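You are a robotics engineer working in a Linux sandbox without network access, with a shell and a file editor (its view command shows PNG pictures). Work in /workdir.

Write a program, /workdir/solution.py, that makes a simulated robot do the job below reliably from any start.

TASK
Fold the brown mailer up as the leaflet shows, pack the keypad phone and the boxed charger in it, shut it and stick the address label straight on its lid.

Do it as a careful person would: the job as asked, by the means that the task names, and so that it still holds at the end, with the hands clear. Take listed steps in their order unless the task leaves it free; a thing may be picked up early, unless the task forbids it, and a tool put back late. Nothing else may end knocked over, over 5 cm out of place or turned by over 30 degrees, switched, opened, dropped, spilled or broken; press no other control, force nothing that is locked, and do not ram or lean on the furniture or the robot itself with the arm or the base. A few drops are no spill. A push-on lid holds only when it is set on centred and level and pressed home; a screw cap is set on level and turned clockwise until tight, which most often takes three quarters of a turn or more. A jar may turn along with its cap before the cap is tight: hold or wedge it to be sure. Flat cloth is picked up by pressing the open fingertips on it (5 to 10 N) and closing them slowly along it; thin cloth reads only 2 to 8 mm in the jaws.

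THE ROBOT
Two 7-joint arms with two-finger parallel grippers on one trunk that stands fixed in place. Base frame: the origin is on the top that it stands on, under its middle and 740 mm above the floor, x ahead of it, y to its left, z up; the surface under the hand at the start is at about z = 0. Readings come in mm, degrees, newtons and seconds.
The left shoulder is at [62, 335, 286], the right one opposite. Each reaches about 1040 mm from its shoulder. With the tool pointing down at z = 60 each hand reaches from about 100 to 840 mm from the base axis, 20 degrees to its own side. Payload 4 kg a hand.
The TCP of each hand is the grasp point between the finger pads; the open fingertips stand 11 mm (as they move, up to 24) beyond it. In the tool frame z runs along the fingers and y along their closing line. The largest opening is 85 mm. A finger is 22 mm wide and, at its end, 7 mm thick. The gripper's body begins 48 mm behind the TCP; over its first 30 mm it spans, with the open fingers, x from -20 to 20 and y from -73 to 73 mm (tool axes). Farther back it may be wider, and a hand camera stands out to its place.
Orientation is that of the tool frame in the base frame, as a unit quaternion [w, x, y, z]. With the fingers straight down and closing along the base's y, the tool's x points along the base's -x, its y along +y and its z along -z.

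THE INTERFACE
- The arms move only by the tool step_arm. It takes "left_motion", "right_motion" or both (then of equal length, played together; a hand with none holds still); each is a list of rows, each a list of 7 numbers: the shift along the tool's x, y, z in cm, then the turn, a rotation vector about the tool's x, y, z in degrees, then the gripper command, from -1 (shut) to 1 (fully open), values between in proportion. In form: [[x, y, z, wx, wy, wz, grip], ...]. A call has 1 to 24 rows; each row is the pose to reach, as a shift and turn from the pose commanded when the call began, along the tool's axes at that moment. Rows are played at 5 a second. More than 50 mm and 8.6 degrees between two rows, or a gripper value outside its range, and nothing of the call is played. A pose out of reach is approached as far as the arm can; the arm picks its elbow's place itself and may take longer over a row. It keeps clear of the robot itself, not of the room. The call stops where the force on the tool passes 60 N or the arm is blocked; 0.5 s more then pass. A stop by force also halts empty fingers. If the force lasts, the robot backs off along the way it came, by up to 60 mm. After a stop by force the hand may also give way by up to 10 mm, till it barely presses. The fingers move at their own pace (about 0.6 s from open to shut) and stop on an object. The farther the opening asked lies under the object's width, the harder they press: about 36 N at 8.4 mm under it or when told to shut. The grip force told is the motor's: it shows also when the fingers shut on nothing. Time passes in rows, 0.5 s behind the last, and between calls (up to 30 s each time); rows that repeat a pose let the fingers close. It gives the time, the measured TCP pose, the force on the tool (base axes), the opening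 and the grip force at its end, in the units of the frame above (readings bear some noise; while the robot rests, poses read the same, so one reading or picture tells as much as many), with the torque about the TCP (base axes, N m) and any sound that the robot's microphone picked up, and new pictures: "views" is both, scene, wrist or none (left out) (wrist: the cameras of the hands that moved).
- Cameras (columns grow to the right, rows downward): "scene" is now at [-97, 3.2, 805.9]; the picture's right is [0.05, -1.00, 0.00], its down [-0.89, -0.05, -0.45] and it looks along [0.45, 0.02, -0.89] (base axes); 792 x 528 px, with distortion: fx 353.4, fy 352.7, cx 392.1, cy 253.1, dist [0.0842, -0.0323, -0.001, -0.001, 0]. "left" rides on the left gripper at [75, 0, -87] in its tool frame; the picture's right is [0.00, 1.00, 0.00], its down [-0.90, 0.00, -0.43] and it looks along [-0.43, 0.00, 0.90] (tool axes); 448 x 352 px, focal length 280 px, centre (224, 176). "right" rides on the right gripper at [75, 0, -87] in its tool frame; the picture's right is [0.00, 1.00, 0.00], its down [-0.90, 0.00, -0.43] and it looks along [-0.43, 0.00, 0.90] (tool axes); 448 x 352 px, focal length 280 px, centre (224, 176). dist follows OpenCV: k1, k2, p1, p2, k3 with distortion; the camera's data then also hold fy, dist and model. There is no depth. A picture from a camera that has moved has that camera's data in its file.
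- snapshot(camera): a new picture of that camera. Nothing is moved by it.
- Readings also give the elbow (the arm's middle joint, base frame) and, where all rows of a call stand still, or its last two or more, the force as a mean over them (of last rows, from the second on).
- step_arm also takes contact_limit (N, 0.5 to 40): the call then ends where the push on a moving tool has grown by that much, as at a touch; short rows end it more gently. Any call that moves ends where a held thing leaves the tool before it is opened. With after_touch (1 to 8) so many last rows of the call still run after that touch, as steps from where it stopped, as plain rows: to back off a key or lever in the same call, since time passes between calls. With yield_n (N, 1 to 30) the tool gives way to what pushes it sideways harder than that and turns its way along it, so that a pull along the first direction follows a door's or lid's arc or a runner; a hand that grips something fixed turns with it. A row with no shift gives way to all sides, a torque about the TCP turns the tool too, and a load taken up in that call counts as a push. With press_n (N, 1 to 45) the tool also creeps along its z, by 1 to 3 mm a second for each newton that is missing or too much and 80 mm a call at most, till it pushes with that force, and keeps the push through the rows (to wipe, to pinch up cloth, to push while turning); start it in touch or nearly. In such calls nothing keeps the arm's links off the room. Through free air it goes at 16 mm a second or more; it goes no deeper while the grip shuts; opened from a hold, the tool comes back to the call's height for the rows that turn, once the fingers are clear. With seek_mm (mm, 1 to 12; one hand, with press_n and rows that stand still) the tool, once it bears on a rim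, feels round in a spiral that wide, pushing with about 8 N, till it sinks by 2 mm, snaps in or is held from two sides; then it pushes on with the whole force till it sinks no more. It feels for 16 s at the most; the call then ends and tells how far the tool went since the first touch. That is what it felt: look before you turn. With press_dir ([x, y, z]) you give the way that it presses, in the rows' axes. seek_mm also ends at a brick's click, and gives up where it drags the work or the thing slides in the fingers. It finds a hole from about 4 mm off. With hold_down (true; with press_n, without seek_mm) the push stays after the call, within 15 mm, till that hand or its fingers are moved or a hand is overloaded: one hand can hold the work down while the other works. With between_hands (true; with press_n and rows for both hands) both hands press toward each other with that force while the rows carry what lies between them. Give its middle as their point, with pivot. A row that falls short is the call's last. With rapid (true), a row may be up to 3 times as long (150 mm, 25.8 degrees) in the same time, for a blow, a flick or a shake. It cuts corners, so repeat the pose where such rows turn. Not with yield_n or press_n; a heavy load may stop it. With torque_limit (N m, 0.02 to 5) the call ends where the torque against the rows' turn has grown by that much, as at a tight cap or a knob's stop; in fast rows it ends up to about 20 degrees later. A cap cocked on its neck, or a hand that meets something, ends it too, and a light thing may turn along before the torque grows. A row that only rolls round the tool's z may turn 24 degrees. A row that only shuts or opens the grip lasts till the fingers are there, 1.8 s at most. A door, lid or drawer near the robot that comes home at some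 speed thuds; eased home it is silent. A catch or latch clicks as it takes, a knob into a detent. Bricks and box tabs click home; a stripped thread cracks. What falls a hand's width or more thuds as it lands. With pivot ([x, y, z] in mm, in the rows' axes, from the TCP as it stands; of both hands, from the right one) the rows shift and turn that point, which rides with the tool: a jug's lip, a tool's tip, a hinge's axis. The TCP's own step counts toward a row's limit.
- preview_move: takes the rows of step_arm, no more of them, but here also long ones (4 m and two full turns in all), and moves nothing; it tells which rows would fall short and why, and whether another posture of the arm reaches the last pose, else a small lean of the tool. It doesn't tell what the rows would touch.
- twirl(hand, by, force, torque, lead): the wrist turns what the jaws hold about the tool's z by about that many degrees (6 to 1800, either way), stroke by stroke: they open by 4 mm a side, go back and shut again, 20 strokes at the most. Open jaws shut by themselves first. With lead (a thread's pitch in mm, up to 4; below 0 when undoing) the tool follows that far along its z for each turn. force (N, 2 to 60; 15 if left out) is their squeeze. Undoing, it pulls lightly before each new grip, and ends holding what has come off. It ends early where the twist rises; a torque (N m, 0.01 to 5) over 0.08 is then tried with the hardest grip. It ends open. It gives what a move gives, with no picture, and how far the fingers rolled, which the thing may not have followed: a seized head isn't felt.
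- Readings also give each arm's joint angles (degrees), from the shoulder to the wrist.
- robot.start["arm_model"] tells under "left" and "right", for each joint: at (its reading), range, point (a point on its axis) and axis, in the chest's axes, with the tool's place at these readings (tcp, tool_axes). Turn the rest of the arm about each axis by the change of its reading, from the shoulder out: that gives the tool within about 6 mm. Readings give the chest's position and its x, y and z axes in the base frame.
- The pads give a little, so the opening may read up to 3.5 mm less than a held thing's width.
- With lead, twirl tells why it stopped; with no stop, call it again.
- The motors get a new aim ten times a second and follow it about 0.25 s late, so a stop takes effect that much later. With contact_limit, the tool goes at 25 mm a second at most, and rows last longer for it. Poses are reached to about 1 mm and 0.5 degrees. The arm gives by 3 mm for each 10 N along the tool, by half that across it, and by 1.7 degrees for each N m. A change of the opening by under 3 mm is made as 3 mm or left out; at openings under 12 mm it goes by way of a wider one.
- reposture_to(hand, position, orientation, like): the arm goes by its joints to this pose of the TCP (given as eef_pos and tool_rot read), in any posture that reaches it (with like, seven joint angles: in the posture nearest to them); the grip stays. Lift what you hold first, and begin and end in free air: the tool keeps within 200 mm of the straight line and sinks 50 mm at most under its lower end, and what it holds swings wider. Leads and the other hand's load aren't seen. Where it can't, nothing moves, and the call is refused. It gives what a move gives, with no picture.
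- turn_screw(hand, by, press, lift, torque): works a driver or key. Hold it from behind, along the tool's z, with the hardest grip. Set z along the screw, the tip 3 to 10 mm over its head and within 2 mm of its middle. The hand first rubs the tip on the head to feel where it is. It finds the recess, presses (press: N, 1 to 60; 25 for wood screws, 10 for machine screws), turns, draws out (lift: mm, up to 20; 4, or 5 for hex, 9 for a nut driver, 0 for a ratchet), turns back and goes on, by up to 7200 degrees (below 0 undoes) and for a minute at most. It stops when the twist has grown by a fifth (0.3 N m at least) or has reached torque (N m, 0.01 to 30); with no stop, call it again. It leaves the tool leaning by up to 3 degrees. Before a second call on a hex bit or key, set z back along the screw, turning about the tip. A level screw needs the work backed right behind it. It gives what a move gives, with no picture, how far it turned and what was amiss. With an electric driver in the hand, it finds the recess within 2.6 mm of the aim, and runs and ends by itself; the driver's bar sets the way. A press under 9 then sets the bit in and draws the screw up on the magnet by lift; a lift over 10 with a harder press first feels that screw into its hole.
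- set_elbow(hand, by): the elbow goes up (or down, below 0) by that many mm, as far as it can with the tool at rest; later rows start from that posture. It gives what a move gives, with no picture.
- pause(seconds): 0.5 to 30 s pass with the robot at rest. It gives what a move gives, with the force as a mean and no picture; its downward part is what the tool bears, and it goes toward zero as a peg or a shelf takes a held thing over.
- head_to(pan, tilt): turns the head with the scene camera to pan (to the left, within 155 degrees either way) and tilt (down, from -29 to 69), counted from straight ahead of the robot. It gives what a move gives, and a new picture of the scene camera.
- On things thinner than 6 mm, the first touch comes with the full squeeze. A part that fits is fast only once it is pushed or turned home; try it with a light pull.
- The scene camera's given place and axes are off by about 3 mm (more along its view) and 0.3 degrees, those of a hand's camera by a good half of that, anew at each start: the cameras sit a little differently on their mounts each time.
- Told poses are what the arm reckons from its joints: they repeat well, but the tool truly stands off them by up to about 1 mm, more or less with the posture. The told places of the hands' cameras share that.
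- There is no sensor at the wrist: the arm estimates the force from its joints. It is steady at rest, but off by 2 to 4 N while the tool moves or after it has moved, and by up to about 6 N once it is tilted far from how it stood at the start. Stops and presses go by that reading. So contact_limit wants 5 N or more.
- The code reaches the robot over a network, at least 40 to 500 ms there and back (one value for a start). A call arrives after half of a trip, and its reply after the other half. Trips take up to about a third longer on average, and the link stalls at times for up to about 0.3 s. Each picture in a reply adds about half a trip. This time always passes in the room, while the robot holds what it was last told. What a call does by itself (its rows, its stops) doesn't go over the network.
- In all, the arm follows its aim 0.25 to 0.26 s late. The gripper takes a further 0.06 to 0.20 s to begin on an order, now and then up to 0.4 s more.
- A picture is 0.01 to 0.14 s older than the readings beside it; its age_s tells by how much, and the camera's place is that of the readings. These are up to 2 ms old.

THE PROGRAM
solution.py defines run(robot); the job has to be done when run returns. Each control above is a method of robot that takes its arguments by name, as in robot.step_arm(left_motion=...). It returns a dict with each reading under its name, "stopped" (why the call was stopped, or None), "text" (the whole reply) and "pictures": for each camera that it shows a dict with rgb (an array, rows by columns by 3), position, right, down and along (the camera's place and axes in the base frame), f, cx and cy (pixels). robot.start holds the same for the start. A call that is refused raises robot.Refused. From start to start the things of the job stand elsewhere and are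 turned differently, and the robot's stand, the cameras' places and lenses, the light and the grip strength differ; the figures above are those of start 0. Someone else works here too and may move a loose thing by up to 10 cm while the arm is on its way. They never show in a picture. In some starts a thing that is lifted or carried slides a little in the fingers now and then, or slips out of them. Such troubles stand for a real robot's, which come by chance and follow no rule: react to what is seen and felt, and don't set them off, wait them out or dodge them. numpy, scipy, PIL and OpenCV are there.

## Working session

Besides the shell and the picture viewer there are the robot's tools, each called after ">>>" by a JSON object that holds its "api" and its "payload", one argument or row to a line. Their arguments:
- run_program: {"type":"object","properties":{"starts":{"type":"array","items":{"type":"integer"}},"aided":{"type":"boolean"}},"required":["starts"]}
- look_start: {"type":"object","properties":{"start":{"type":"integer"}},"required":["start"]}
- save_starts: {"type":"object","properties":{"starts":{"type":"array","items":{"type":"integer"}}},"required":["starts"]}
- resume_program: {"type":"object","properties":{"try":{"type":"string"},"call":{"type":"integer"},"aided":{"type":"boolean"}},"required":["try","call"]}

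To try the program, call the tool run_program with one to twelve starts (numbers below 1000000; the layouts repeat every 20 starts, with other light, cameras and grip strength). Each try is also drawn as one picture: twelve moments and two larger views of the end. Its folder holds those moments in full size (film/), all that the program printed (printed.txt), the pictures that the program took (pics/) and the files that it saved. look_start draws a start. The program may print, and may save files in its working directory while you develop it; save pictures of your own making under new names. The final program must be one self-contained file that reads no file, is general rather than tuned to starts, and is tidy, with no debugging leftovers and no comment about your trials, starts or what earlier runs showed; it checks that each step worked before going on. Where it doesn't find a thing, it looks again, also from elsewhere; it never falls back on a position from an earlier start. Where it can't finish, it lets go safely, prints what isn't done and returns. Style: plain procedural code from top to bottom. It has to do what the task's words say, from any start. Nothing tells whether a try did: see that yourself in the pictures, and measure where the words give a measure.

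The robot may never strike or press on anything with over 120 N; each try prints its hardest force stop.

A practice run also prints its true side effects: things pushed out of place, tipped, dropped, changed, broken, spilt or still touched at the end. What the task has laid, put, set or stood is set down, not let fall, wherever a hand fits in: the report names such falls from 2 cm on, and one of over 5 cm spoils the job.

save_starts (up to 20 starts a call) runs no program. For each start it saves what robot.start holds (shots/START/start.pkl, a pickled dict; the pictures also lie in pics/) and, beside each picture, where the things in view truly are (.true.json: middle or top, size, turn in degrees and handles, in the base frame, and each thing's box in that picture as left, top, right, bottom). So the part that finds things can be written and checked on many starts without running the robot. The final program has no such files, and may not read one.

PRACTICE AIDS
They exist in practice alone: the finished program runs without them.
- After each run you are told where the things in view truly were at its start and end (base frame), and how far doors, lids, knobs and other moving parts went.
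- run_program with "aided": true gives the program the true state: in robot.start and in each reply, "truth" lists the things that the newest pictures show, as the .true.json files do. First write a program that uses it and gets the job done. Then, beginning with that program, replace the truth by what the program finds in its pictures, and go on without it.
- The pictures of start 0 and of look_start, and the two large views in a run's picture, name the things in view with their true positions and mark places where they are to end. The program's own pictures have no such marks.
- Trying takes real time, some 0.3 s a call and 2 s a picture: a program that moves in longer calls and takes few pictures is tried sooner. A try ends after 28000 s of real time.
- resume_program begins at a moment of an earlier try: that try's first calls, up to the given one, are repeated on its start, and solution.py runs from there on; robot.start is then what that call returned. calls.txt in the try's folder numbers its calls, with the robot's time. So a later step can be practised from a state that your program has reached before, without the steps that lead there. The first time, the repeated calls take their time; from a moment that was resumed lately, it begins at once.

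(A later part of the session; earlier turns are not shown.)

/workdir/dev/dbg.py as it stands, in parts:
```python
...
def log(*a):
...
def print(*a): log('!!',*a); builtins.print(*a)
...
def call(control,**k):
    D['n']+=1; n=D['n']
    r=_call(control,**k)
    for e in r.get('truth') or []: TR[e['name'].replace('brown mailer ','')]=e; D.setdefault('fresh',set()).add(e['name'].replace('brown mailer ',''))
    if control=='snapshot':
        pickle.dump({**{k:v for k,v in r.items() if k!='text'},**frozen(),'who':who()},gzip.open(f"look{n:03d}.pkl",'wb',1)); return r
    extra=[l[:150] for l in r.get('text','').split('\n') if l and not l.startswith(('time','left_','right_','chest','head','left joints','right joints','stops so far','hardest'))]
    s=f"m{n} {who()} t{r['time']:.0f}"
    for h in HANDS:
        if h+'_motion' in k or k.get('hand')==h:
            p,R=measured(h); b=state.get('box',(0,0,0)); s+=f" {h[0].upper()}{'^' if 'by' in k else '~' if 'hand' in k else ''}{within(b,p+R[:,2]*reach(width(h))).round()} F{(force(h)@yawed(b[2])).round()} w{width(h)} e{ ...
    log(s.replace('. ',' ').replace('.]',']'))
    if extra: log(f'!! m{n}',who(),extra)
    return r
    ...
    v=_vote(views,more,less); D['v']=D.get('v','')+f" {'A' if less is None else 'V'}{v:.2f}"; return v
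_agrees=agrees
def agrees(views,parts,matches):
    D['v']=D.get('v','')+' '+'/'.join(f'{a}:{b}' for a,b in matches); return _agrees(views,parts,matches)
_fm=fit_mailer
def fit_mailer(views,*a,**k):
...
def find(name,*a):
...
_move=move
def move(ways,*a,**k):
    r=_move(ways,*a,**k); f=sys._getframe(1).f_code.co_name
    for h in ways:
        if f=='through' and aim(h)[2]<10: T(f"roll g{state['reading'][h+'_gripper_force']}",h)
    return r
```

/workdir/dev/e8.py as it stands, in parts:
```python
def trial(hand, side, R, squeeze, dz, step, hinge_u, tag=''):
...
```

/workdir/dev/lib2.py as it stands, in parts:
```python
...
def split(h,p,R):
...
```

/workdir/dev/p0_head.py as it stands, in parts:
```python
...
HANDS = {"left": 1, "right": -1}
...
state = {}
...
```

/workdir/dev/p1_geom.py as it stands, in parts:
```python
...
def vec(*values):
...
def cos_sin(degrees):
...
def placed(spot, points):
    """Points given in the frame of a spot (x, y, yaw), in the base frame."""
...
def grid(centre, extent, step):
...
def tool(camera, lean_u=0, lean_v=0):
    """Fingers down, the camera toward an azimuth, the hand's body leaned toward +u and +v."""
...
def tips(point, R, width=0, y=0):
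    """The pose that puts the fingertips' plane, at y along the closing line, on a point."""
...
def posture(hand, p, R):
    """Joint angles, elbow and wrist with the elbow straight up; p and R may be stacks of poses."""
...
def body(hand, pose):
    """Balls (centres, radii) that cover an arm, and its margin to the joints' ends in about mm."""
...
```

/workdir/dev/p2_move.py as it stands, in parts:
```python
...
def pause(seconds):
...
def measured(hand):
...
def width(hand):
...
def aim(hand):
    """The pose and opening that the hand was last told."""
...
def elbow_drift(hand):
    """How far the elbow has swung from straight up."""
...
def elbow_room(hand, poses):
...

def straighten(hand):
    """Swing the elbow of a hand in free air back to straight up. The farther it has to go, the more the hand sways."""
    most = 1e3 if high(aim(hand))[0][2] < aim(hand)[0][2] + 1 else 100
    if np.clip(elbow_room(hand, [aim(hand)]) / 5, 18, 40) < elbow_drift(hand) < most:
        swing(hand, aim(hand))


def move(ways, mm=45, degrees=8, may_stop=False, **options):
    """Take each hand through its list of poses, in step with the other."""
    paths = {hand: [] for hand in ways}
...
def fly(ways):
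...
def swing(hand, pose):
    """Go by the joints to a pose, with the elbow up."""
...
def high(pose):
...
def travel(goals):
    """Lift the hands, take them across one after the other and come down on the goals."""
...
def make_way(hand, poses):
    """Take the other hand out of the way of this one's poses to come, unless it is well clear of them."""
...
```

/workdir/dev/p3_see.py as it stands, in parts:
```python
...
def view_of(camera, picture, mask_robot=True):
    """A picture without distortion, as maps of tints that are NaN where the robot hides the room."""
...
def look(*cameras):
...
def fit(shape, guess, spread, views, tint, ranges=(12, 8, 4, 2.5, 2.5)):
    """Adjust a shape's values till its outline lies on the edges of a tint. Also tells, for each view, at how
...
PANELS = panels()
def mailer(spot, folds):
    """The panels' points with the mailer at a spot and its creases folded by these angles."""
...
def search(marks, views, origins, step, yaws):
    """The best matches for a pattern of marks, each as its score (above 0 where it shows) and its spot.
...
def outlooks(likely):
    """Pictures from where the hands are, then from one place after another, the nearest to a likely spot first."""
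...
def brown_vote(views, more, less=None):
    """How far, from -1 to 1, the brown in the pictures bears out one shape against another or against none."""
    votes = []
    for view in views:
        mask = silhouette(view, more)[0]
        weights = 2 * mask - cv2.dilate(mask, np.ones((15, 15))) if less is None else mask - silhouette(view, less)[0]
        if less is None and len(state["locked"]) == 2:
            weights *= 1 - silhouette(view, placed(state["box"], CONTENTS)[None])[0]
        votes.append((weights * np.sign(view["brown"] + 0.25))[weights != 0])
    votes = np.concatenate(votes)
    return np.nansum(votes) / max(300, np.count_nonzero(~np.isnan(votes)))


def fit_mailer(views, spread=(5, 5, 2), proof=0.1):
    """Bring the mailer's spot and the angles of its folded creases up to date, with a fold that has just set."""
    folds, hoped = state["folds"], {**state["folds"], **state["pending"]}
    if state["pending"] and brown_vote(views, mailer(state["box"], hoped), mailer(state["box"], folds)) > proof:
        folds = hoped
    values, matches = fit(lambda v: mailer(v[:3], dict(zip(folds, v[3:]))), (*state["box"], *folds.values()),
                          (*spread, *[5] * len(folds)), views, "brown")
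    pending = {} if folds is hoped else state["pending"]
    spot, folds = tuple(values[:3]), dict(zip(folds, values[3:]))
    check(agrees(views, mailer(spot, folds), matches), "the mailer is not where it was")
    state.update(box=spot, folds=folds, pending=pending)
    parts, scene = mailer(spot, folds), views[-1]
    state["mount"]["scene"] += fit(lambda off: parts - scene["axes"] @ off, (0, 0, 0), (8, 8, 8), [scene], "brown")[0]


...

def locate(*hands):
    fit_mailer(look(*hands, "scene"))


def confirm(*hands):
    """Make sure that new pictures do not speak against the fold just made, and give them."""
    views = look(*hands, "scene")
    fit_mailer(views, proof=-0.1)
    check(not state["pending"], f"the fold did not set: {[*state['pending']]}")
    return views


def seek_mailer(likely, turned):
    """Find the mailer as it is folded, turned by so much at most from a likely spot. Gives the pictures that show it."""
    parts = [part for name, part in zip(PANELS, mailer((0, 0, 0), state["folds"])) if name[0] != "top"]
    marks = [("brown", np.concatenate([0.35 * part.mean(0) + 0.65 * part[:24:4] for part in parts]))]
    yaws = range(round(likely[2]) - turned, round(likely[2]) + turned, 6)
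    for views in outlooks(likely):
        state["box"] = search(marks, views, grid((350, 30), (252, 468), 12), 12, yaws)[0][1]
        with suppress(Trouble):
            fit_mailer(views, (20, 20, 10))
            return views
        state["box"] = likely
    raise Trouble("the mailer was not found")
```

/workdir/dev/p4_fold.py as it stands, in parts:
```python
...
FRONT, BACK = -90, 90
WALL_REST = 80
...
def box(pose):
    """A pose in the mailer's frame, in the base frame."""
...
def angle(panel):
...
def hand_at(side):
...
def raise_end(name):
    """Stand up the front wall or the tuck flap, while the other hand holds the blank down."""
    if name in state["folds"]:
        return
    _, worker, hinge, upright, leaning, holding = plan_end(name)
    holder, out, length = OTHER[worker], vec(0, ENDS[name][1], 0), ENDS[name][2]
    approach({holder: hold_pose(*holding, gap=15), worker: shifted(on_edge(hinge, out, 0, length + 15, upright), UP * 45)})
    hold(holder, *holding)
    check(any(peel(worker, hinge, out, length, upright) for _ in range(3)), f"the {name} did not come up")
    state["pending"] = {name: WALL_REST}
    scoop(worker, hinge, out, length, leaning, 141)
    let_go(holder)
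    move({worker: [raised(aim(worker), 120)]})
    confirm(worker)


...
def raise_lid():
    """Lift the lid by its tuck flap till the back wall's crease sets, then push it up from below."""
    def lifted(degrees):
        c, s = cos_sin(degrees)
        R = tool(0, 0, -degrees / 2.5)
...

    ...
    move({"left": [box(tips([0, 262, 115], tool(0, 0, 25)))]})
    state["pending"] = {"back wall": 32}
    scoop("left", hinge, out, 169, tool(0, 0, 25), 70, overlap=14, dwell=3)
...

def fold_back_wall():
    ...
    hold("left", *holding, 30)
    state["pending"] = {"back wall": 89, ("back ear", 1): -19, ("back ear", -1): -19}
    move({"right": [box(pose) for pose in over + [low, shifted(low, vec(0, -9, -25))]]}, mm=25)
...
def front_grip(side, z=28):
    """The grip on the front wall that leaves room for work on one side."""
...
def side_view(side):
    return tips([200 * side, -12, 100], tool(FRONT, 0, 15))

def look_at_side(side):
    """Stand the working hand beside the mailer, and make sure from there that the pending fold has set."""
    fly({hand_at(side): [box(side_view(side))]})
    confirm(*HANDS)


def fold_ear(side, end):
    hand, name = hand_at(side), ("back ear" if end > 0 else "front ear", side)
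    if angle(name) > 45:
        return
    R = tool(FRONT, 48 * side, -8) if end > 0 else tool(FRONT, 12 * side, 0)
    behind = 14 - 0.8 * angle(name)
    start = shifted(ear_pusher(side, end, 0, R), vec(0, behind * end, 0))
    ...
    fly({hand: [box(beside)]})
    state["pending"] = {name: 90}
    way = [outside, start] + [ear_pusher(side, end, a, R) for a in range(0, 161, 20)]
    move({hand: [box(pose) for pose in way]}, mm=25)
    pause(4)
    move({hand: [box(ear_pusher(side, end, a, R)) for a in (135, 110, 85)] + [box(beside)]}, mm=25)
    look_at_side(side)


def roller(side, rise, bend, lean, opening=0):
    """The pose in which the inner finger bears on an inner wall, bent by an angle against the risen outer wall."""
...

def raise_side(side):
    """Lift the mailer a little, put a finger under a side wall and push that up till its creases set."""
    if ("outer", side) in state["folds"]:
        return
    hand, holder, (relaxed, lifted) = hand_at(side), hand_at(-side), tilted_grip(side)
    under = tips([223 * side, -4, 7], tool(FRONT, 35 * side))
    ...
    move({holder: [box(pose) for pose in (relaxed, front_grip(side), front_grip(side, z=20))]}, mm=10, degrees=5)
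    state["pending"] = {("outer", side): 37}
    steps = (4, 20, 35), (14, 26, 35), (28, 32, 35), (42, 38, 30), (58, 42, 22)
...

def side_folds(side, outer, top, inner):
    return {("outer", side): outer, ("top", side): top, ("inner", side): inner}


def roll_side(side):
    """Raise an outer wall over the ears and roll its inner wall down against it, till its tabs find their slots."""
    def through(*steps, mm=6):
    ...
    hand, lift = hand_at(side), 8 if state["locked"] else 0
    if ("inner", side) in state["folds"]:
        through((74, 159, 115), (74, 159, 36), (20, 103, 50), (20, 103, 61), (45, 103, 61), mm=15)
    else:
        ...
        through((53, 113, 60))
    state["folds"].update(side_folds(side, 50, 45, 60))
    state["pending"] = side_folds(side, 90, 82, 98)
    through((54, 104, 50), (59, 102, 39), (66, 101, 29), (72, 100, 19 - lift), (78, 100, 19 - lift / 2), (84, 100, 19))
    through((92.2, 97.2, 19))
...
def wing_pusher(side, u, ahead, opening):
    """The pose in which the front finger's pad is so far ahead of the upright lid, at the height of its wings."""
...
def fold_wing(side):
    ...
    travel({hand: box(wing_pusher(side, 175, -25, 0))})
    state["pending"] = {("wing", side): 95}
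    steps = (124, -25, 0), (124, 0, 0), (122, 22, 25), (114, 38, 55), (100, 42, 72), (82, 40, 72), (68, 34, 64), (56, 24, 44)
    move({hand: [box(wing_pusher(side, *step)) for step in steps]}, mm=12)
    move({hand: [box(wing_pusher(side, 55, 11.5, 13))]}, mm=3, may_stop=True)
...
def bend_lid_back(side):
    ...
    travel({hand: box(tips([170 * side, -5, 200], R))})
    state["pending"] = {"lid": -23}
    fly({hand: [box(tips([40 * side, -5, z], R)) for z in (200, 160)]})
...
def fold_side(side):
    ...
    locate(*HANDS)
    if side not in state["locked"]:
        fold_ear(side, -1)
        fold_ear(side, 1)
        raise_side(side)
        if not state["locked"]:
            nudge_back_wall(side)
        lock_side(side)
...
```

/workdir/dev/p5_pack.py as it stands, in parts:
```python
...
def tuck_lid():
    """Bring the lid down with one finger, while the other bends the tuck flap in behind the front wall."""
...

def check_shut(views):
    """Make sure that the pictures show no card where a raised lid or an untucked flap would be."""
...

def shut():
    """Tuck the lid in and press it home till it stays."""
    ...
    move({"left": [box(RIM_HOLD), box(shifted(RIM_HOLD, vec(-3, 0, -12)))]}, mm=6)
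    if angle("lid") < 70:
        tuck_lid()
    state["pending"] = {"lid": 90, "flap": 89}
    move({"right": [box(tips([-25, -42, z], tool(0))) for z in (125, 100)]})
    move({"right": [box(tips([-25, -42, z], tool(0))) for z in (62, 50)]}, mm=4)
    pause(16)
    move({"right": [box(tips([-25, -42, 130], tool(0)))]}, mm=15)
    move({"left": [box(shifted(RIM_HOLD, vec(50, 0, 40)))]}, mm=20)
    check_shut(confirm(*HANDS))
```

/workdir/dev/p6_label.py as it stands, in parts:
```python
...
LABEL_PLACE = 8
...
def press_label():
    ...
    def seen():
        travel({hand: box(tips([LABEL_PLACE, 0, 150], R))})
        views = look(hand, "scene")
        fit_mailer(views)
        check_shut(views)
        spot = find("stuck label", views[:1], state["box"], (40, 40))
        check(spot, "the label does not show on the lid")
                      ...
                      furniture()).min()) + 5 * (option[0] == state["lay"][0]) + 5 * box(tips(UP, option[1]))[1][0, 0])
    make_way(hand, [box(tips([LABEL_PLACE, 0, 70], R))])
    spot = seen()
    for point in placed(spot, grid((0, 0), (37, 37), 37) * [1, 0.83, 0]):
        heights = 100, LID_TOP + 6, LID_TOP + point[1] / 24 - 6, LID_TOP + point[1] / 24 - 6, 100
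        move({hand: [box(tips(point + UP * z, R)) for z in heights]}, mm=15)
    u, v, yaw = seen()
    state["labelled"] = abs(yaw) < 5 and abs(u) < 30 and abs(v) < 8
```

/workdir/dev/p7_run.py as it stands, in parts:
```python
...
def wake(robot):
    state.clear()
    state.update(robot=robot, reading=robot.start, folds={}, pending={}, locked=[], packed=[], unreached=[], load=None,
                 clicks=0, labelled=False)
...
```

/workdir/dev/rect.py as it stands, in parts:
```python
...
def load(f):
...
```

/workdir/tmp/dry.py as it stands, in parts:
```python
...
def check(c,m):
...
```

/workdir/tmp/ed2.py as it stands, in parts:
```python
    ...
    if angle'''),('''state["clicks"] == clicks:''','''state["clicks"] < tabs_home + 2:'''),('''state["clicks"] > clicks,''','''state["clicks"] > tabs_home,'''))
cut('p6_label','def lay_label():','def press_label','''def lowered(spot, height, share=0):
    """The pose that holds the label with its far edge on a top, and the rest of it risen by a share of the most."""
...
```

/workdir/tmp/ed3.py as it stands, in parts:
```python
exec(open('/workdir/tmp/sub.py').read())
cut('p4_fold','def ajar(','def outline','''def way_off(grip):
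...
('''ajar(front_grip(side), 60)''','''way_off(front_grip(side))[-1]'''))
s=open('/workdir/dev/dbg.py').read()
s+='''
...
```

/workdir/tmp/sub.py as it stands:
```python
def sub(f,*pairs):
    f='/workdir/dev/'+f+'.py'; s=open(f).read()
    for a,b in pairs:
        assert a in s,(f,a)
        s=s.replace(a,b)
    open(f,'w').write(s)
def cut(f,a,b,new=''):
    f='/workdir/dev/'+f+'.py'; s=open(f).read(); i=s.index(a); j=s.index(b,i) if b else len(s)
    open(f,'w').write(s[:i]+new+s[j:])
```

```bash
cd /workdir; cat tmp/off.py | head -30; cat tmp/t2.py | head -30; cat > tmp/q.py <<'E'
exec(open('/workdir/tmp/off.py').read())
state['box']=(447,-247,102)
for p in (tips([258,-4,7],tool(FRONT,35)),tips([258,-4,47],tool(FRONT,35)),tips([174,9,35],tool(FRONT,48,-8)),side_view(1)):
    print(posture('left',*box(p)[:2])[0].round(), body('left',box(p))[2])
E
python tmp/q.py; sed -n 262,296p runs/064_start243/log.txt | cut -c1-150 | grep -v '^L'; grep -c '~' runs/064_start24*/log.txt
```

```text
import json,glob,pickle,re,time
exec(''.join(open(f).read() for f in sorted(glob.glob('/workdir/dev/p[0-8]_*.py'))))
np.set_printoptions(precision=1,suppress=True,linewidth=200)
STARTS=list(range(20))+[21,41,61,81,101]
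def truth(s):
    return {e['name']:e for f in glob.glob(f'/workdir/shots/{s}/pics/*.true.json') for e in json.load(open(f))['things']}
def tsp(T,n): return (*T[n]['centre'][:2],T[n]['yaw'])
def start(s,cal=True):
    st=pickle.load(open(f'/workdir/shots/{s}/start.pkl','rb')); P=st['pictures']
    state.clear(); state.update(reading=st,grey={c:white_balance(p) for c,p in P.items()},mount={c:np.zeros(3) for c in P})
    if cal:
        for h in HANDS: aim_camera(h,P[h])
    return P
def overlay(pic,view,parts,k=2,tint='brown'):
    im=np.ascontiguousarray(pic['rgb'][...,::-1]).copy()
    if 'dist' in pic:
        f=pic['f']; K=lambda fy:np.array([[f,0,pic['cx']-.5],[0,fy,pic['cy']-.5],[0,0,1]]); im=cv2.undistort(im,K(pic['fy']),np.array(pic['dist'],float),None,K(f))
    im=cv2.convertScaleAbs(im,alpha=min(2.2,220/np.percentile(im,97))); hid=np.isnan(view[tint]); im[hid]=im[hid]*.6+[70,0,0]
    im=cv2.resize(im,None,fx=k,fy=k,interpolation=cv2.INTER_CUBIC)
    m,e=silhouette(view,parts); px=pixels(view,parts.reshape(-1,3))
    for a,b in e: cv2.line(im,tuple(np.int32(((px[a]+.5)*k-.5)*16).tolist()),tuple(np.int32(((px[b]+.5)*k-.5)*16).tolist()),(0,0,255),1,cv2.LINE_AA,4)
    return im
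def sheet(ims,cols):
    ims=[cv2.resize(i,ims[0].shape[1::-1]) for i in ims]
    while len(ims)%cols: ims.append(ims[0]*0)
    cv2.imwrite('/workdir/tmp/a.png',np.vstack([np.hstack(ims[i:i+cols]) for i in range(0,len(ims),cols)]))
import gzip
MATS=[(324,0,-45),(436,84,0),(420,36,0),(384,-28,0),(428,28,0),(428,224,0),(432,-168,0),(400,68,-45),(440,24,0),(432,-68,0),(432,24,0),(432,-68,0),(440,-76,0),(428,-72,0),(428,-76,0),(440,24,0),(436,24,0),(432,-172,0),(428,-76,0),(440,124,0)]
def saved(f):
    r=pickle.load(gzip.open(f)); rd=r.get('reading') or {k:v for h in HANDS for k,v in ((h+'_tool_rot',[0,1,0,0]),(h+'_eef_pos',rest_pose(h)[0]),(h+'_width',0),(h+'_elbow',posture(h,*rest_pose(h)[:2])[1]))}; state.update(reading=rd,mount=r['mount'],grey=r['grey']); (c,p),=r['pictures'].items()
exec(open('/workdir/tmp/off.py').read())
import sys
def ld(run,ns):
    V=[];P=[]
    for n in ns:
        r=pickle.load(gzip.open(f'{run}/look{n:03d}.pkl')); state.update({k:v for k,v in r.items() if k not in('pictures','truth')})
        (c,p),=r['pictures'].items(); V.append(view_of(c,p)); P.append(p)
    return V,P
if __name__=='__main__':
  for run in sorted(glob.glob('/workdir/runs/06[23]_*')):
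    o=[]
    for l in open(run+'/log.txt'):
        m=re.match(r'L(\d+) (shut|seen) .* L(\d+)',l)
        if m:
            n=int(m[1]); V,P=ld(run,range(n-(2 if m[2]=='shut' else 1),n+1)); fit_mailer(V,proof=-.1)
            home,*ajar=(mailer(state["box"], {**state["folds"], "lid": lid, "flap": flap}) for lid, flap in ((90, 89), (76, 89), (85, 45)))
            o.append(m[2][:2]+m[3]+':'+'/'.join(f'{brown_vote(V,s,home):.2f}' for s in ajar))
    print(run[-3:],*o)
[  25.   43.    0.  130. -118.   31.   79.] 57.787248042269894
[  25.   36.    0.  129. -106.   29.   66.] 49.6994580040882
[  26.   48.    0.  122. -110.   45.   69.] 80.19012943058289
[ 56.  36.   0.  96.  20.  45. -81.] 98.59900546246077
m298 withdraw t559 R[-56 -77 89] F[ 1 -1 -1] w16.7 e1
m299 >rest t560 L[229 -26 203] F[3 3 3] w0.0 e16 R[-56 -77 199] F[-1 -0 0] w16.7 e2
m300 >rest t562 L[277 -24 206] F[-0 1 3] w0.0 e35
m301 >rest t562 L[326 -23 212] F[0 3 2] w0.0 e48
m302 >rest t573 L~[326 -23 212] F[0 2 2] w0.0 e9
m303 >rest t574 L[375 -22 217] F[-0 2 1] w0.0 e5
m304 >rest t575 L[425 -21 224] F[1 2 1] w0.0 e13
m305 >rest t576 L[474 -21 230] F[-1 3 1] w0.0 e8
m306 >rest t579 R~[ 33 70 231] F[-1 2 -0] w16.7 e8
m307 >rest t580 R[ 33 70 231] F[-1 2 -0] w0.0 e8
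m311 >fold_side t589 R~[-32 -80 203] F[-1 -1 0] w0.0 e6
m312 >fold_side t591 L[338 -12 217] F[0 2 1] w0.0 e19
m313 >fold_side t592 L[200 -13 204] F[-1 3 -0] w0.0 e31
m314 >fold_side t594 L[200 -12 100] F[1 2 1] w0.0 e38 R[-32 -80 97] F[-2 1 0] w38.1 e8
m318 pinch t598 R[-33 -54 28] F[-0 0 2] w38.1 e14
m319 pinch t599 R[-32 -54 27] F[-0 -0 2] w2.7 e14
m320 fold_side t600 R[-32 -55 27] F[-0 4 21] w3.2 e15
m324 fold_ear t603 L[189 -6 72] F[1 2 2] w0.0 e21
m325 fold_ear t604 L[179 4 47] F[2 4 4] w0.0 e173
m326 fold_ear t609 L^[178 4 47] F[2 4 4] w0.0 e62
!! m326 fold_ear ['left hand out of reach, approached as far as the arm can: row 1']
m327 fold_ear t610 L[174 8 36] F[1 4 4] w0.0 e66
m328 fold_ear t621 L~[174 8 36] F[2 4 4] w0.0 e7
m329 fold_ear t625 L[68 34 22] F[4 2 4] w0.0 e26
m330 fold_ear t630
m331 fold_ear t632 L[174 9 37] F[1 2 4] w0.0 e8
m332 fold_ear t634 L[184 1 59] F[2 1 4] w0.0 e11
m333 fold_ear t636 L[195 -8 86] F[-1 2 1] w0.0 e139
m334 fold_ear t638 L^[194 -8 85] F[-1 4 1] w0.0 e70
!! m334 fold_ear ['left hand out of reach, approached as far as the arm can: row 1']
m335 fold_ear t639 L[200 -12 100] F[-1 3 -1] w0.0 e99
m336 fold_ear t641 L~[201 -12 100] F[-0 3 1] w0.0 e5
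runs/064_start240/log.txt:54
runs/064_start241/log.txt:51
runs/064_start242/log.txt:43
runs/064_start243/log.txt:58
runs/064_start247/log.txt:48
runs/064_start249/log.txt:65
```

```bash
cd /workdir; rm -rf tmp/dev_bak2; cp -r dev tmp/dev_bak2; cat > tmp/e1.py <<'E'
exec(open('/workdir/tmp/sub.py').read())
cut('p3_see','def fit_mailer(views','def locate(', '''def fitted(views, spot, folds, spread):
    """The spot and folds of the mailer that best fit near these, after the numbers of edge points found and missed."""
    values, matches = fit(lambda v: mailer(v[:3], dict(zip(folds, v[3:]))), (*spot, *folds.values()),
                          (*spread, *[5] * len(folds)), views, "brown")
    return *matches.sum(0), tuple(values[:3]), dict(zip(folds, values[3:]))


def spot_by_colour(views, folds, origins, yaws):
    parts = [part for name, part in zip(PANELS, mailer((0, 0, 0), folds)) if name[0] != "top"]
    return search([("brown", np.concatenate([0.35 * part.mean(0) + 0.65 * part[:24:4] for part in parts]))],
                  views, origins, 12, yaws)[0][1]


def fit_near(views, folds, spread):
    """Fit the mailer where it was and, unless that matches well, also where it may have been shifted to."""
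    x, y, yaw = state["box"]
    fits = [fitted(views, state["box"], folds, spread)]
    if fits[0][1] > fits[0][0] / 8:
        starts = [(*placed(state["box"], shift)[:2], yaw) for shift in ((20, 0, 0), (-20, 0, 0), (0, 20, 0), (0, -20, 0))]
        starts.append(spot_by_colour(views, folds, grid((x, y), (108, 108), 12), range(round(yaw) - 18, round(yaw) + 19, 6)))
        fits += [fitted(views, start, folds, (20, 20, 10)) for start in starts]
    return max(fits, key=lambda trial: trial[0] / (1 + trial[0] + trial[1]) + 0.08 * (trial is fits[0]))


def fit_mailer(views, spread=(5, 5, 2), proof=0.1):
    """Bring the mailer's spot and the angles of its creases up to date.

    The pending list holds the ways in which the last fold may have come out, with the hoped-for way last."""
    folds, *outcomes = [{**state["folds"], **outcome} for outcome in [{}, *state["pending"]]]
    found, missed, spot, angles = fit_near(views, [folds, *outcomes][-1], spread)
    for outcome in outcomes:
        if brown_vote(views, mailer(spot, outcome), mailer(spot, folds)) > (proof if outcome is outcomes[-1] else 0.1):
            folds = outcome
    came_out = not outcomes or folds is outcomes[-1]
    if not came_out:
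        found, missed, spot, angles = fit_near(views, folds, spread)
    parts, scene = mailer(spot, angles), views[-1]
    check(found > max(30, 1.2 * missed) and brown_vote(views, parts) > 0.5, "the mailer is not where it was")
    state.update(box=spot, folds=angles, pending=[] if came_out else state["pending"])
    state["mount"]["scene"] += fit(lambda off: parts - scene["axes"] @ off, (0, 0, 0), (8, 8, 8), [scene], "brown")[0]


''')
cut('p3_see','''    check(not state["pending"], f"the fold did not set''','def seek_mailer','''    check(not state["pending"], "the fold did not set")
    return views


''')
cut('p3_see','    parts = [part for name, part in zip(PANELS, mailer((0, 0, 0), state["folds"]))','        with suppress(Trouble):\n            fit_mailer(views, (20, 20, 10))','''    yaws = range(round(likely[2]) - turned, round(likely[2]) + turned, 6)
    for views in outlooks(likely):
        state["box"] = spot_by_colour(views, state["folds"], grid((350, 30), (252, 468), 12), yaws)
''')
E
python tmp/e1.py; cat > tmp/t3.py <<'E'
import sys
src=sys.argv[1]
code=open('/workdir/tmp/off.py').read().replace('/workdir/dev/p','/workdir/'+src+'/p'); exec(code)
import copy
def ld(run,ns):
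    V=[]
    for n in ns:
        r=pickle.load(gzip.open(f'{run}/look{n:03d}.pkl')); state.update({k:v for k,v in r.items() if k not in('pictures','truth')})
        (c,p),=r['pictures'].items(); V.append(view_of(c,p))
    if src=='dev' and isinstance(state['pending'],dict): state['pending']=[state['pending']] if state['pending'] else []
    return V
rng=np.random.default_rng(int(sys.argv[3])); res=[]
for run in sorted(glob.glob('/workdir/runs/'+sys.argv[2])):
    L=[l for l in open(run+'/log.txt') if re.match(r'L\d+ (?!seek|recover)',l)]
    for l in [L[i] for i in rng.choice(len(L),5,replace=False)]:
        n=int(l.split()[0][1:]); k=len(re.search(r'(\d+:\d+/?)+',l)[0].split('/'))
        V=ld(run,range(n-k+1,n+1)); keep=copy.deepcopy({k:state[k] for k in('box','folds','pending','mount')})
        ref=vec(*map(float,re.search(r'\[([^]]*)\]',l)[1].split())); o=''
        for j in range(5):
            state.update(copy.deepcopy(keep)); d=0 if j==0 else rng.uniform(10,90); a=rng.choice([0,90,180,270])+(rng.uniform(-45,45) if j>2 else 0)
            if j: state['box']=(*placed(ref,[d*cos_sin(a)[0],d*cos_sin(a)[1],0])[:2],ref[2]+(rng.uniform(-12,12) if j>2 else 0))
            t=time.process_time()
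            try:
                fit_mailer(V,proof=-.1); e=np.hypot(*(vec(*state['box'][:2])-ref[:2])); r='ok' if e<5 else 'WRONG'
            except Trouble: r='rej'; e=0
            res.append((j>0,r,time.process_time()-t)); o+=f' {d:.0f}@{a:.0f}:{r}'+(f'{e:.0f}' if r=='WRONG' else '')
        if 'WRONG' in o or ':rej' in o.split()[0]: print(run[-3:],l.split()[0],l.split()[1],o,flush=True)
import collections
print(collections.Counter(r[:2] for r in res),np.mean([r[2] for r in res if not r[0]]),np.mean([r[2] for r in res if r[0]]))
E
(timeout 560 python tmp/t3.py tmp/dev_bak2 '064_start24[0139]' 1 | tail -8) > tmp/o1.txt & timeout 560 python tmp/t3.py dev '064_start24[0139]' 1 | tail -20; wait; echo OLD; cat tmp/o1.txt
```

```text
Counter({(True, 'ok'): 76, (False, 'ok'): 20, (True, 'rej'): 4}) 0.1887279992500004 0.9321777877000006
OLD
241 L513 lay_label  0@90:ok 75@90:rej 53@90:rej 26@247:rej 16@248:WRONG7
243 L599 seen  0@270:ok 16@0:WRONG9 27@90:rej 21@296:WRONG5 72@182:rej
249 L211 slide  0@180:ok 64@90:rej 23@180:WRONG22 86@271:rej 67@-20:rej
Counter({(True, 'rej'): 74, (False, 'ok'): 20, (True, 'WRONG'): 4, (True, 'ok'): 2}) 0.16205608360000032 0.14937451812500016
```

```bash
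cd /workdir; cat > tmp/e2.py <<'E'
exec(open('/workdir/tmp/sub.py').read())
sub('p4_fold',
('state["pending"] = {name: WALL_REST}','state["pending"] = [{name: WALL_REST}]'),
('state["pending"] = {"back wall": 32}','state["pending"] = [{"back wall": 32}]'),
('state["pending"] = {"back wall": 89, ("back ear", 1): -19, ("back ear", -1): -19}','state["pending"] = [{"back wall": 89, ("back ear", 1): -19, ("back ear", -1): -19}]'),
('state["pending"] = {name: 90}','state["pending"] = [{name: 90}]'),
('state["pending"] = {("outer", side): 37}','state["pending"] = [side_folds(side, 37)]'),
('state["pending"] = {"lid": -23}','state["pending"] = [{"lid": -23}]'),
('''    fly({hand_at(side): [box(side_view(side))]})
    confirm(*HANDS)
''','''    fly({hand_at(side): [box(side_view(side))]})
    confirm(*HANDS)
    check(np.hypot(*(aim(hand_at(-side))[0] - box(front_grip(side))[0])[:2]) < 9, "the front wall slid in the fingers")
'''),
('''    if angle(name) > 45:
        return
    R = tool(FRONT, 48''','''    R = tool(FRONT, 48'''),
('behind = 14 - 0.8 * angle(name)','behind = 14 - 0.8 * min(0, angle(name))'),
('''def side_folds(side, outer, top, inner):
    return {("outer", side): outer, ("top", side): top, ("inner", side): inner}


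''',''),
('''def raise_side(side):
    """Lift the mailer a little, put a finger under a side wall and push that up till its creases set."""
    if ("outer", side) in state["folds"]:
        return
''','''def side_folds(side, *angles):
    return {(name, side): degrees for name, degrees in zip(("outer", "top", "inner"), angles)}


def raise_side(side):
    """Lift the mailer a little, put a finger under a side wall and push that up till its creases set."""
'''),
('''    if ("inner", side) in state["folds"]:
        through((74, 159''','''    state["pending"] = [side_folds(side, *angles) for angles in ((0, 0, 0), (37, 0, 0), (50, 45, 60), (90, 82, 98))]
    if angle(("inner", side)) > 30:
        through((74, 159'''),
('''    state["folds"].update(side_folds(side, 50, 45, 60))
    state["pending"] = side_folds(side, 90, 82, 98)
''',''),
('''    if side not in state["locked"]:
        fold_ear(side, -1)
        fold_ear(side, 1)
        raise_side(side)
        if not state["locked"]:
''','''    if angle(("outer", side)) < 20:
        fold_ear(side, -1)
        fold_ear(side, 1)
        raise_side(side)
    if side not in state["locked"]:
        if not state["locked"]:
'''),
('''    state["pending"] = {("wing", side): 95}
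    steps = (124, -25, 0), (124, 0, 0), (122, 22, 25), (114, 38, 55), (100, 42, 72), (82, 40, 72), (68, 34, 64), (56, 24, 44)
''','''    steps = (124, -25, 0), (124, 0, 0), (122, 22, 25), (114, 36, 48), (100, 39, 51), (84, 36, 47), (70, 31, 42), (56, 24, 36)
'''),
('''    pause(4)
    move({hand: [box(wing_pusher(side, *step)) for step in ((58, 26, 46), (80, 34, 56), (175, 34, 56))]}, mm=25)
''','''    pause(4)
    squeezed = width(hand) < 19
    move({hand: [box(wing_pusher(side, *step)) for step in ((58, 26, 46), (80, 34, 56), (175, 34, 56))]}, mm=25)
    check(squeezed, "the wing stood on edge between the fingers")
    state["pending"] = [{("wing", side): 95}]
'''),
)
cut('p5_pack','def check_shut(views)','def shut()','''LID_OUTCOMES = [{"lid": lid, "flap": flap} for lid, flap in ((15, 89), (40, 89), (60, 89), (76, 89), (85, 45), (90, 89))]


''')
sub('p5_pack',
('''    if angle("lid") < 70:
        tuck_lid()
    state["pending"] = {"lid": 90, "flap": 89}
    move({"right": [box(tips([-25, -42, z], tool(0))) for z in (125, 100)]})
    move({"right": [box(tips([-25, -42, z], tool(0))) for z in (62, 50)]}, mm=4)
    pause(16)
    move({"right": [box(tips([-25, -42, 130], tool(0)))]}, mm=15)
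''','''    state["pending"] = LID_OUTCOMES
    if angle("lid") < 68:
        tuck_lid()
    move({"right": [box(tips([-25, -42, z], tool(0))) for z in (125, 100)]})
    for seconds in (28, 14):
        move({"right": [box(tips([-25, -42, z], tool(0))) for z in (62, 50)]}, mm=4)
        pause(seconds)
        move({"right": [box(tips([-25, -42, 78], tool(0)))]}, mm=3)
    move({"right": [box(tips([-25, -42, 130], tool(0)))]}, mm=15)
'''),
('    check_shut(confirm(*HANDS))','    confirm(*HANDS)'))
sub('p6_label',
('''        views = look(hand, "scene")
        fit_mailer(views)
        check_shut(views)
        spot = find("stuck label", views[:1], state["box"], (40, 40))''','''        state["pending"] = LID_OUTCOMES
        spot = find("stuck label", confirm(hand)[:1], state["box"], (40, 40))'''))
sub('p7_run',('pending={}','pending=[]'))
cut('p2_move','def straighten','def move(','''def straighten(hand):
    """Swing the elbow of a hand in free air back to straight up; low down, only where the hand will hardly sway."""
    twist = abs(posture(hand, *measured(hand))[0] - state["reading"][hand + "_joint angles"])[4]
    safe = high(aim(hand))[0][2] < aim(hand)[0][2] + 1 or elbow_drift(hand) < 100 and twist < 60
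    if safe and elbow_drift(hand) > np.clip(elbow_room(hand, [aim(hand)]) / 5, 18, 40):
        swing(hand, aim(hand))


''')
s=open('/workdir/dev/dbg.py').read()
a=s.index('_agrees=agrees'); b=s.index('_fm=fit_mailer')
s=s[:a]+'''_fn=fit_near
def fit_near(*a):
    r=_fn(*a); D['v']=D.get('v','')+f' {r[0]}:{r[1]}'; return r
'''+s[b:]
s=s.replace('''e{elbow_drift(h):.0f}"''','''e{elbow_drift(h):.0f}"+(f" q5{dq:+.0f}" if abs(dq:=(posture(h,p,R)[0]-r[h+'_joint angles'])[4])>45 else '')''')
open('/workdir/dev/dbg.py','w').write(s)
E
python tmp/e2.py; grep -n "pending" dev/p*.py | cut -c1-150; python - <<'E'
import pickle,gzip
exec(open('/workdir/tmp/off.py').read())
r=pickle.load(gzip.open('/workdir/runs/064_start243/look339.pkl'))['reading']; state['reading']=r
for h in HANDS: print(r[h+'_joint angles'],posture(h,*measured(h))[0])
E
```

```text
dev/p3_see.py:311:    The pending list holds the ways in which the last fold may have come out, with the hoped-for way last."""
dev/p3_see.py:312:    folds, *outcomes = [{**state["folds"], **outcome} for outcome in [{}, *state["pending"]]]
dev/p3_see.py:322:    state.update(box=spot, folds=angles, pending=[] if came_out else state["pending"])
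dev/p3_see.py:334:    check(not state["pending"], "the fold did not set")
dev/p4_fold.py:240:    state["pending"] = [{name: WALL_REST}]
dev/p4_fold.py:283:    state["pending"] = [{"back wall": 32}]
dev/p4_fold.py:302:    state["pending"] = [{"back wall": 89, ("back ear", 1): -19, ("back ear", -1): -19}]
dev/p4_fold.py:340:    """Stand the working hand beside the mailer, and make sure from there that the pending fold has set."""
dev/p4_fold.py:354:    state["pending"] = [{name: 90}]
dev/p4_fold.py:387:    state["pending"] = [side_folds(side, 37)]
dev/p4_fold.py:410:    state["pending"] = [side_folds(side, *angles) for angles in ((0, 0, 0), (37, 0, 0), (50, 45, 60), (90, 82, 98))]
dev/p4_fold.py:467:    state["pending"] = [{("wing", side): 95}]
dev/p4_fold.py:475:    state["pending"] = [{"lid": -23}]
dev/p5_pack.py:238:    state["pending"] = LID_OUTCOMES
dev/p6_label.py:123:        state["pending"] = LID_OUTCOMES
dev/p7_run.py:7:    state.update(robot=robot, reading=robot.start, folds={}, pending=[], locked=[], packed=[], unreached=[], load=None,
[55.7, 35.4, 0.7, 95.8, 19.4, 44.6, -80.2] [ 55.4  35.4   0.   95.8  19.9  44.6 -80.7]
[-7.7, 43.0, -2.6, 101.2, -25.2, 44.8, -53.4] [ -5.8  42.9   0.  101.2 -27.5  45.5 -51.6]
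```

```bash
cd /workdir; cat > tmp/e3.py <<'E'
exec(open('/workdir/tmp/sub.py').read())
sub('p4_fold',
('return tips([200 * side, -12, 100], tool(FRONT, 0, 15))','return tips([200 * side, 8, 100], tool(FRONT, 0, 15))'),
('''    behind = 14 - 0.8 * min(0, angle(name))
''','''    state["folds"][name] = min(0, angle(name))
    behind = 14 - 0.8 * angle(name)
'''))
cut('p5_pack','LID_OUTCOMES = ','def shut()','''def doubt_lid():
    """Leave it to the next look to tell whether the lid is open, ajar, down with its flap outside, or shut."""
    state["folds"]["lid"] = -23
    state["pending"] = [{"lid": lid, "flap": flap} for lid, flap in ((15, 89), (40, 89), (60, 89), (76, 89), (85, 45), (90, 89))]


''')
sub('p5_pack',
('''    state["pending"] = LID_OUTCOMES
    if angle("lid") < 68:
        tuck_lid()
''','''    tucked = angle("lid") > 68
    doubt_lid()
    if not tucked:
        tuck_lid()
'''))
sub('p6_label',
('''        travel({hand: box(tips([LABEL_PLACE, 0, 150], R))})
        state["pending"] = LID_OUTCOMES
''',''),
('''    make_way(hand, [box(tips([LABEL_PLACE, 0, 70], R))])
    spot = seen()
    for point in placed(spot, grid((0, 0), (37, 37), 37) * [1, 0.83, 0]):
''','''    make_way(hand, [box(tips([LABEL_PLACE, 0, 70], R))])
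    travel({hand: box(tips([LABEL_PLACE, 0, 150], R))})
    state["pending"] = []
    for point in placed(seen(), grid((0, 0), (37, 37), 37) * [1, 0.83, 0]):
'''),
('''    u, v, yaw = seen()
''','''    move({hand: [box(tips([LABEL_PLACE, 0, 150], R))]})
    doubt_lid()
    u, v, yaw = seen()
'''))
sub('p3_see',
('''        votes.append((weights * np.sign(view["brown"] + 0.25))[weights != 0])''',
'''        counted = cv2.morphologyEx(np.uint8(weights != 0), cv2.MORPH_OPEN, np.ones((3, 3))) > 0
        votes.append((weights * np.sign(view["brown"] + 0.25))[counted])'''))
E
python tmp/e3.py; cat > tmp/t4.py <<'E'
import sys
exec(open('/workdir/tmp/off.py').read())
import copy,collections
def ld(run,ns):
    V=[]
    for n in ns:
        r=pickle.load(gzip.open(f'{run}/look{n:03d}.pkl')); state.update({k:v for k,v in r.items() if k not in('pictures','truth')})
        (c,p),=r['pictures'].items(); V.append(view_of(c,p))
    if isinstance(state['pending'],dict): state['pending']=[state['pending']] if state['pending'] else []
    return V,{e['name']:e for e in r.get('truth') or []}
_v=brown_vote; VV=[]
def brown_vote(v,a,b=None):
    r=_v(v,a,b)
    if b is not None: VV.append(r)
    return r
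votes=collections.defaultdict(list)
for run in sorted(glob.glob('/workdir/runs/'+sys.argv[1])):
    for l in open(run+'/log.txt'):
        if not re.match(r'L\d+ (?!seek)',l): continue
        n=int(l.split()[0][1:]); who=l.split()[1]; k=len(re.search(r'(\d+:\d+/?)+',l)[0].split('/'))
        V,T=ld(run,range(n-k+1,n+1)); ref=vec(*map(float,re.search(r'\[([^]]*)\]',l)[1].split()))
        if state['pending'] and 'inner' in str(state['pending']):
            s=list(state['pending'][0])[0][1]; state['folds'].update(side_folds(s,37,0,0)); state['pending']=[side_folds(s,*a) for a in ((0,0,0),(37,0,0),(50,45,60),(90,82,98))]
        if who=='seen' or state['pending'] and state['pending'][0].get('lid')==90: doubt_lid()
        pend=state['pending'] and str(list(state['pending'][-1])[0]); VV.clear()
        try: fit_mailer(V,proof=-.1); r=''
        except Trouble as t: r=str(t)
        if pend: votes[who+pend].append(VV[-1])
        e=np.hypot(*(vec(*state['box'][:2])-ref[:2]))
        if r or e>3 or state['pending']: print(run[-3:],n,who,r,vec(*state['box']),ref,T.get('brown mailer',{}).get('centre'),np.round(VV,2).tolist(),state['pending'] and {k:round(state['folds'].get(k,0)) for k in state['pending'][-1]},flush=True)
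for k,v in votes.items(): print(k,np.round(sorted(v)[:4],2).tolist(),len(v))
E
(timeout 570 python tmp/t4.py '063_*' > tmp/o1.txt 2>&1 &) ; timeout 570 python tmp/t4.py '064_*'; sleep 5; cat tmp/o1.txt
```

```text
242 164 fold_back_wall  [505.5  -9.8 122.3] [506. -13. 122.] [507.0, -11.0, 2.0] [0.98] []
242 260 fold_ear  [360.5 234.8  99.3] [364. 214.  99.] [360.0, 237.0, 2.0] [0.63] []
242 300 lock_side  [359.6 238.7  98.7] [363. 215.  99.] [359.0, 240.0, 3.0] [0.93, -0.93, -0.96, -0.97] {('outer', -1): -2, ('top', -1): 0, ('inner', -1): 0}
242 312 recover  [357.  238.4 100.2] [363. 215.  99.] [357.0, 241.0, 2.0] [0.71, -0.71, -0.75, -0.81] {('outer', -1): 0, ('top', -1): 1, ('inner', -1): 1}
242 319 slide  [364.  242.4 100.4] [364. 242. 100.] [357.0, 241.0, 2.0] [0.93, -0.93, -0.84, -0.84] {('outer', -1): 0, ('top', -1): 0, ('inner', -1): 0}
242 327 slide  [372.9 196.5  99.7] [373. 197. 100.] [364.0, 195.0, 2.0] [0.93, -0.93, -0.83, -0.86] {('outer', -1): 0, ('top', -1): 0, ('inner', -1): 0}
242 335 fold_side  [371.9 195.4  99.6] [372. 196. 100.] [364.0, 195.0, 2.0] [0.6, -0.6, -0.69, -0.76] {('outer', -1): 0, ('top', -1): 0, ('inner', -1): 0}
242 341 fold_side  [371.6 195.5  99. ] [371. 196.  99.] [372.0, 196.0, 2.0] [0.8, -0.8, -0.93, -0.95] {('outer', -1): 0, ('top', -1): 0, ('inner', -1): 0}
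242 361 lock_side  [372.1 195.5  99. ] [372. 195.  99.] [372.0, 196.0, 2.0] [0.9, -0.9, -0.96, -0.97] {('outer', -1): 0, ('top', -1): 0, ('inner', -1): 0}
242 373 recover  [370.2 196.  100.6] [375. 197. 100.] [370.0, 198.0, 2.0] [0.76, -0.76, -0.81, -0.83] {('outer', -1): 0, ('top', -1): 0, ('inner', -1): 0}
242 380 fold_side  [370.2 197.3 100.2] [371. 199. 100.] [370.0, 198.0, 2.0] [0.79, -0.79, -0.9, -0.92] {('outer', -1): 0, ('top', -1): 0, ('inner', -1): 0}
242 386 fold_side  [370.4 198.4  99.7] [370. 198. 100.] [370.0, 199.0, 2.0] [0.89, -0.89, -0.96, -0.96] {('outer', -1): 0, ('top', -1): 0, ('inner', -1): 0}
242 406 lock_side  [370.7 198.2  99.8] [370. 198. 100.] [371.0, 199.0, 2.0] [0.89, -0.89, -0.95, -0.96] {('outer', -1): 0, ('top', -1): 0, ('inner', -1): 0}
250 149 fold_back_wall  [490.4 -30.2 112.1] [487. -27. 112.] [488.0, -28.0, 2.0] [0.95] []
255 496 recover  [473.5  20.9  91.6] [402.  29.  89.] [476.0, 20.0, 2.0] [0.92, 0.49, 0.04, -0.36, -0.33, -0.58] {'lid': 42, 'flap': 91}
255 518 shut  [478.    6.1  89.1] [478.  18.  89.] [482.0, 6.0, 2.0] [0.66, 0.79, 0.23, 0.42, -0.97, -0.16] {'lid': 61, 'flap': 102}
259 157 fold_back_wall  [467.3  31.  110.3] [470.  29. 111.] [470.0, 29.0, 2.0] [] []
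266 160 fold_back_wall  [ 507.4 -321.1  101.5] [ 504. -316.  101.] [505.0, -318.0, 2.0] [0.94] []
raise_endflap [0.93, 0.99, 1.0, 1.0] 12
raise_endfront wall [0.97, 0.99, 1.0, 1.0] 12
raise_lidback wall [0.9, 0.91, 0.94, 0.95] 12
fold_back_wallback wall [0.94, 0.94, 0.94, 0.95] 12
fold_ear('front ear', -1) [0.0, 0.029999999329447746, 0.09000000357627869, 0.18000000715255737] 12
fold_ear('back ear', -1) [0.54, 0.59, 0.63, 0.7] 12
raise_side('outer', -1) [0.62, 0.88, 0.95, 0.95] 12
lock_side('outer', -1) [-0.97, -0.97, -0.96, 0.98] 14
fold_wing('wing', -1) [0.89, 0.91, 0.91, 0.92] 11
fold_ear('front ear', 1) [0.0, 0.07999999821186066, 0.25, 0.3499999940395355] 11
fold_ear('back ear', 1) [0.8, 0.86, 1.0, 1.0] 11
raise_side('outer', 1) [0.89, 0.91, 0.94, 0.95] 11
lock_side('outer', 1) [0.94, 0.95, 0.98, 0.99] 11
fold_wing('wing', 1) [0.96, 0.97, 0.99, 0.99] 11
bend_lid_backlid [0.68, 0.7, 0.74, 0.76] 11
shutlid [-0.16, 0.61, 0.65, 0.66] 11
seenlid [0.09, 0.1, 0.31, 0.94] 23
recover('outer', -1) [-0.83, -0.81] 2
slide('outer', -1) [-0.86, -0.84] 2
fold_side('outer', -1) [-0.96, -0.95, -0.92, -0.76] 4
recoverlid [-0.58] 1
Traceback (most recent call last):
  File "/workdir/tmp/t4.py", line 26, in <module>
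    try: fit_mailer(V,proof=-.1); r=''
         ~~~~~~~~~~^^^^^^^^^^^^^
  File "<string>", line 780, in fit_mailer
  File "<string>", line 766, in fit_near
KeyError: 'box'
```

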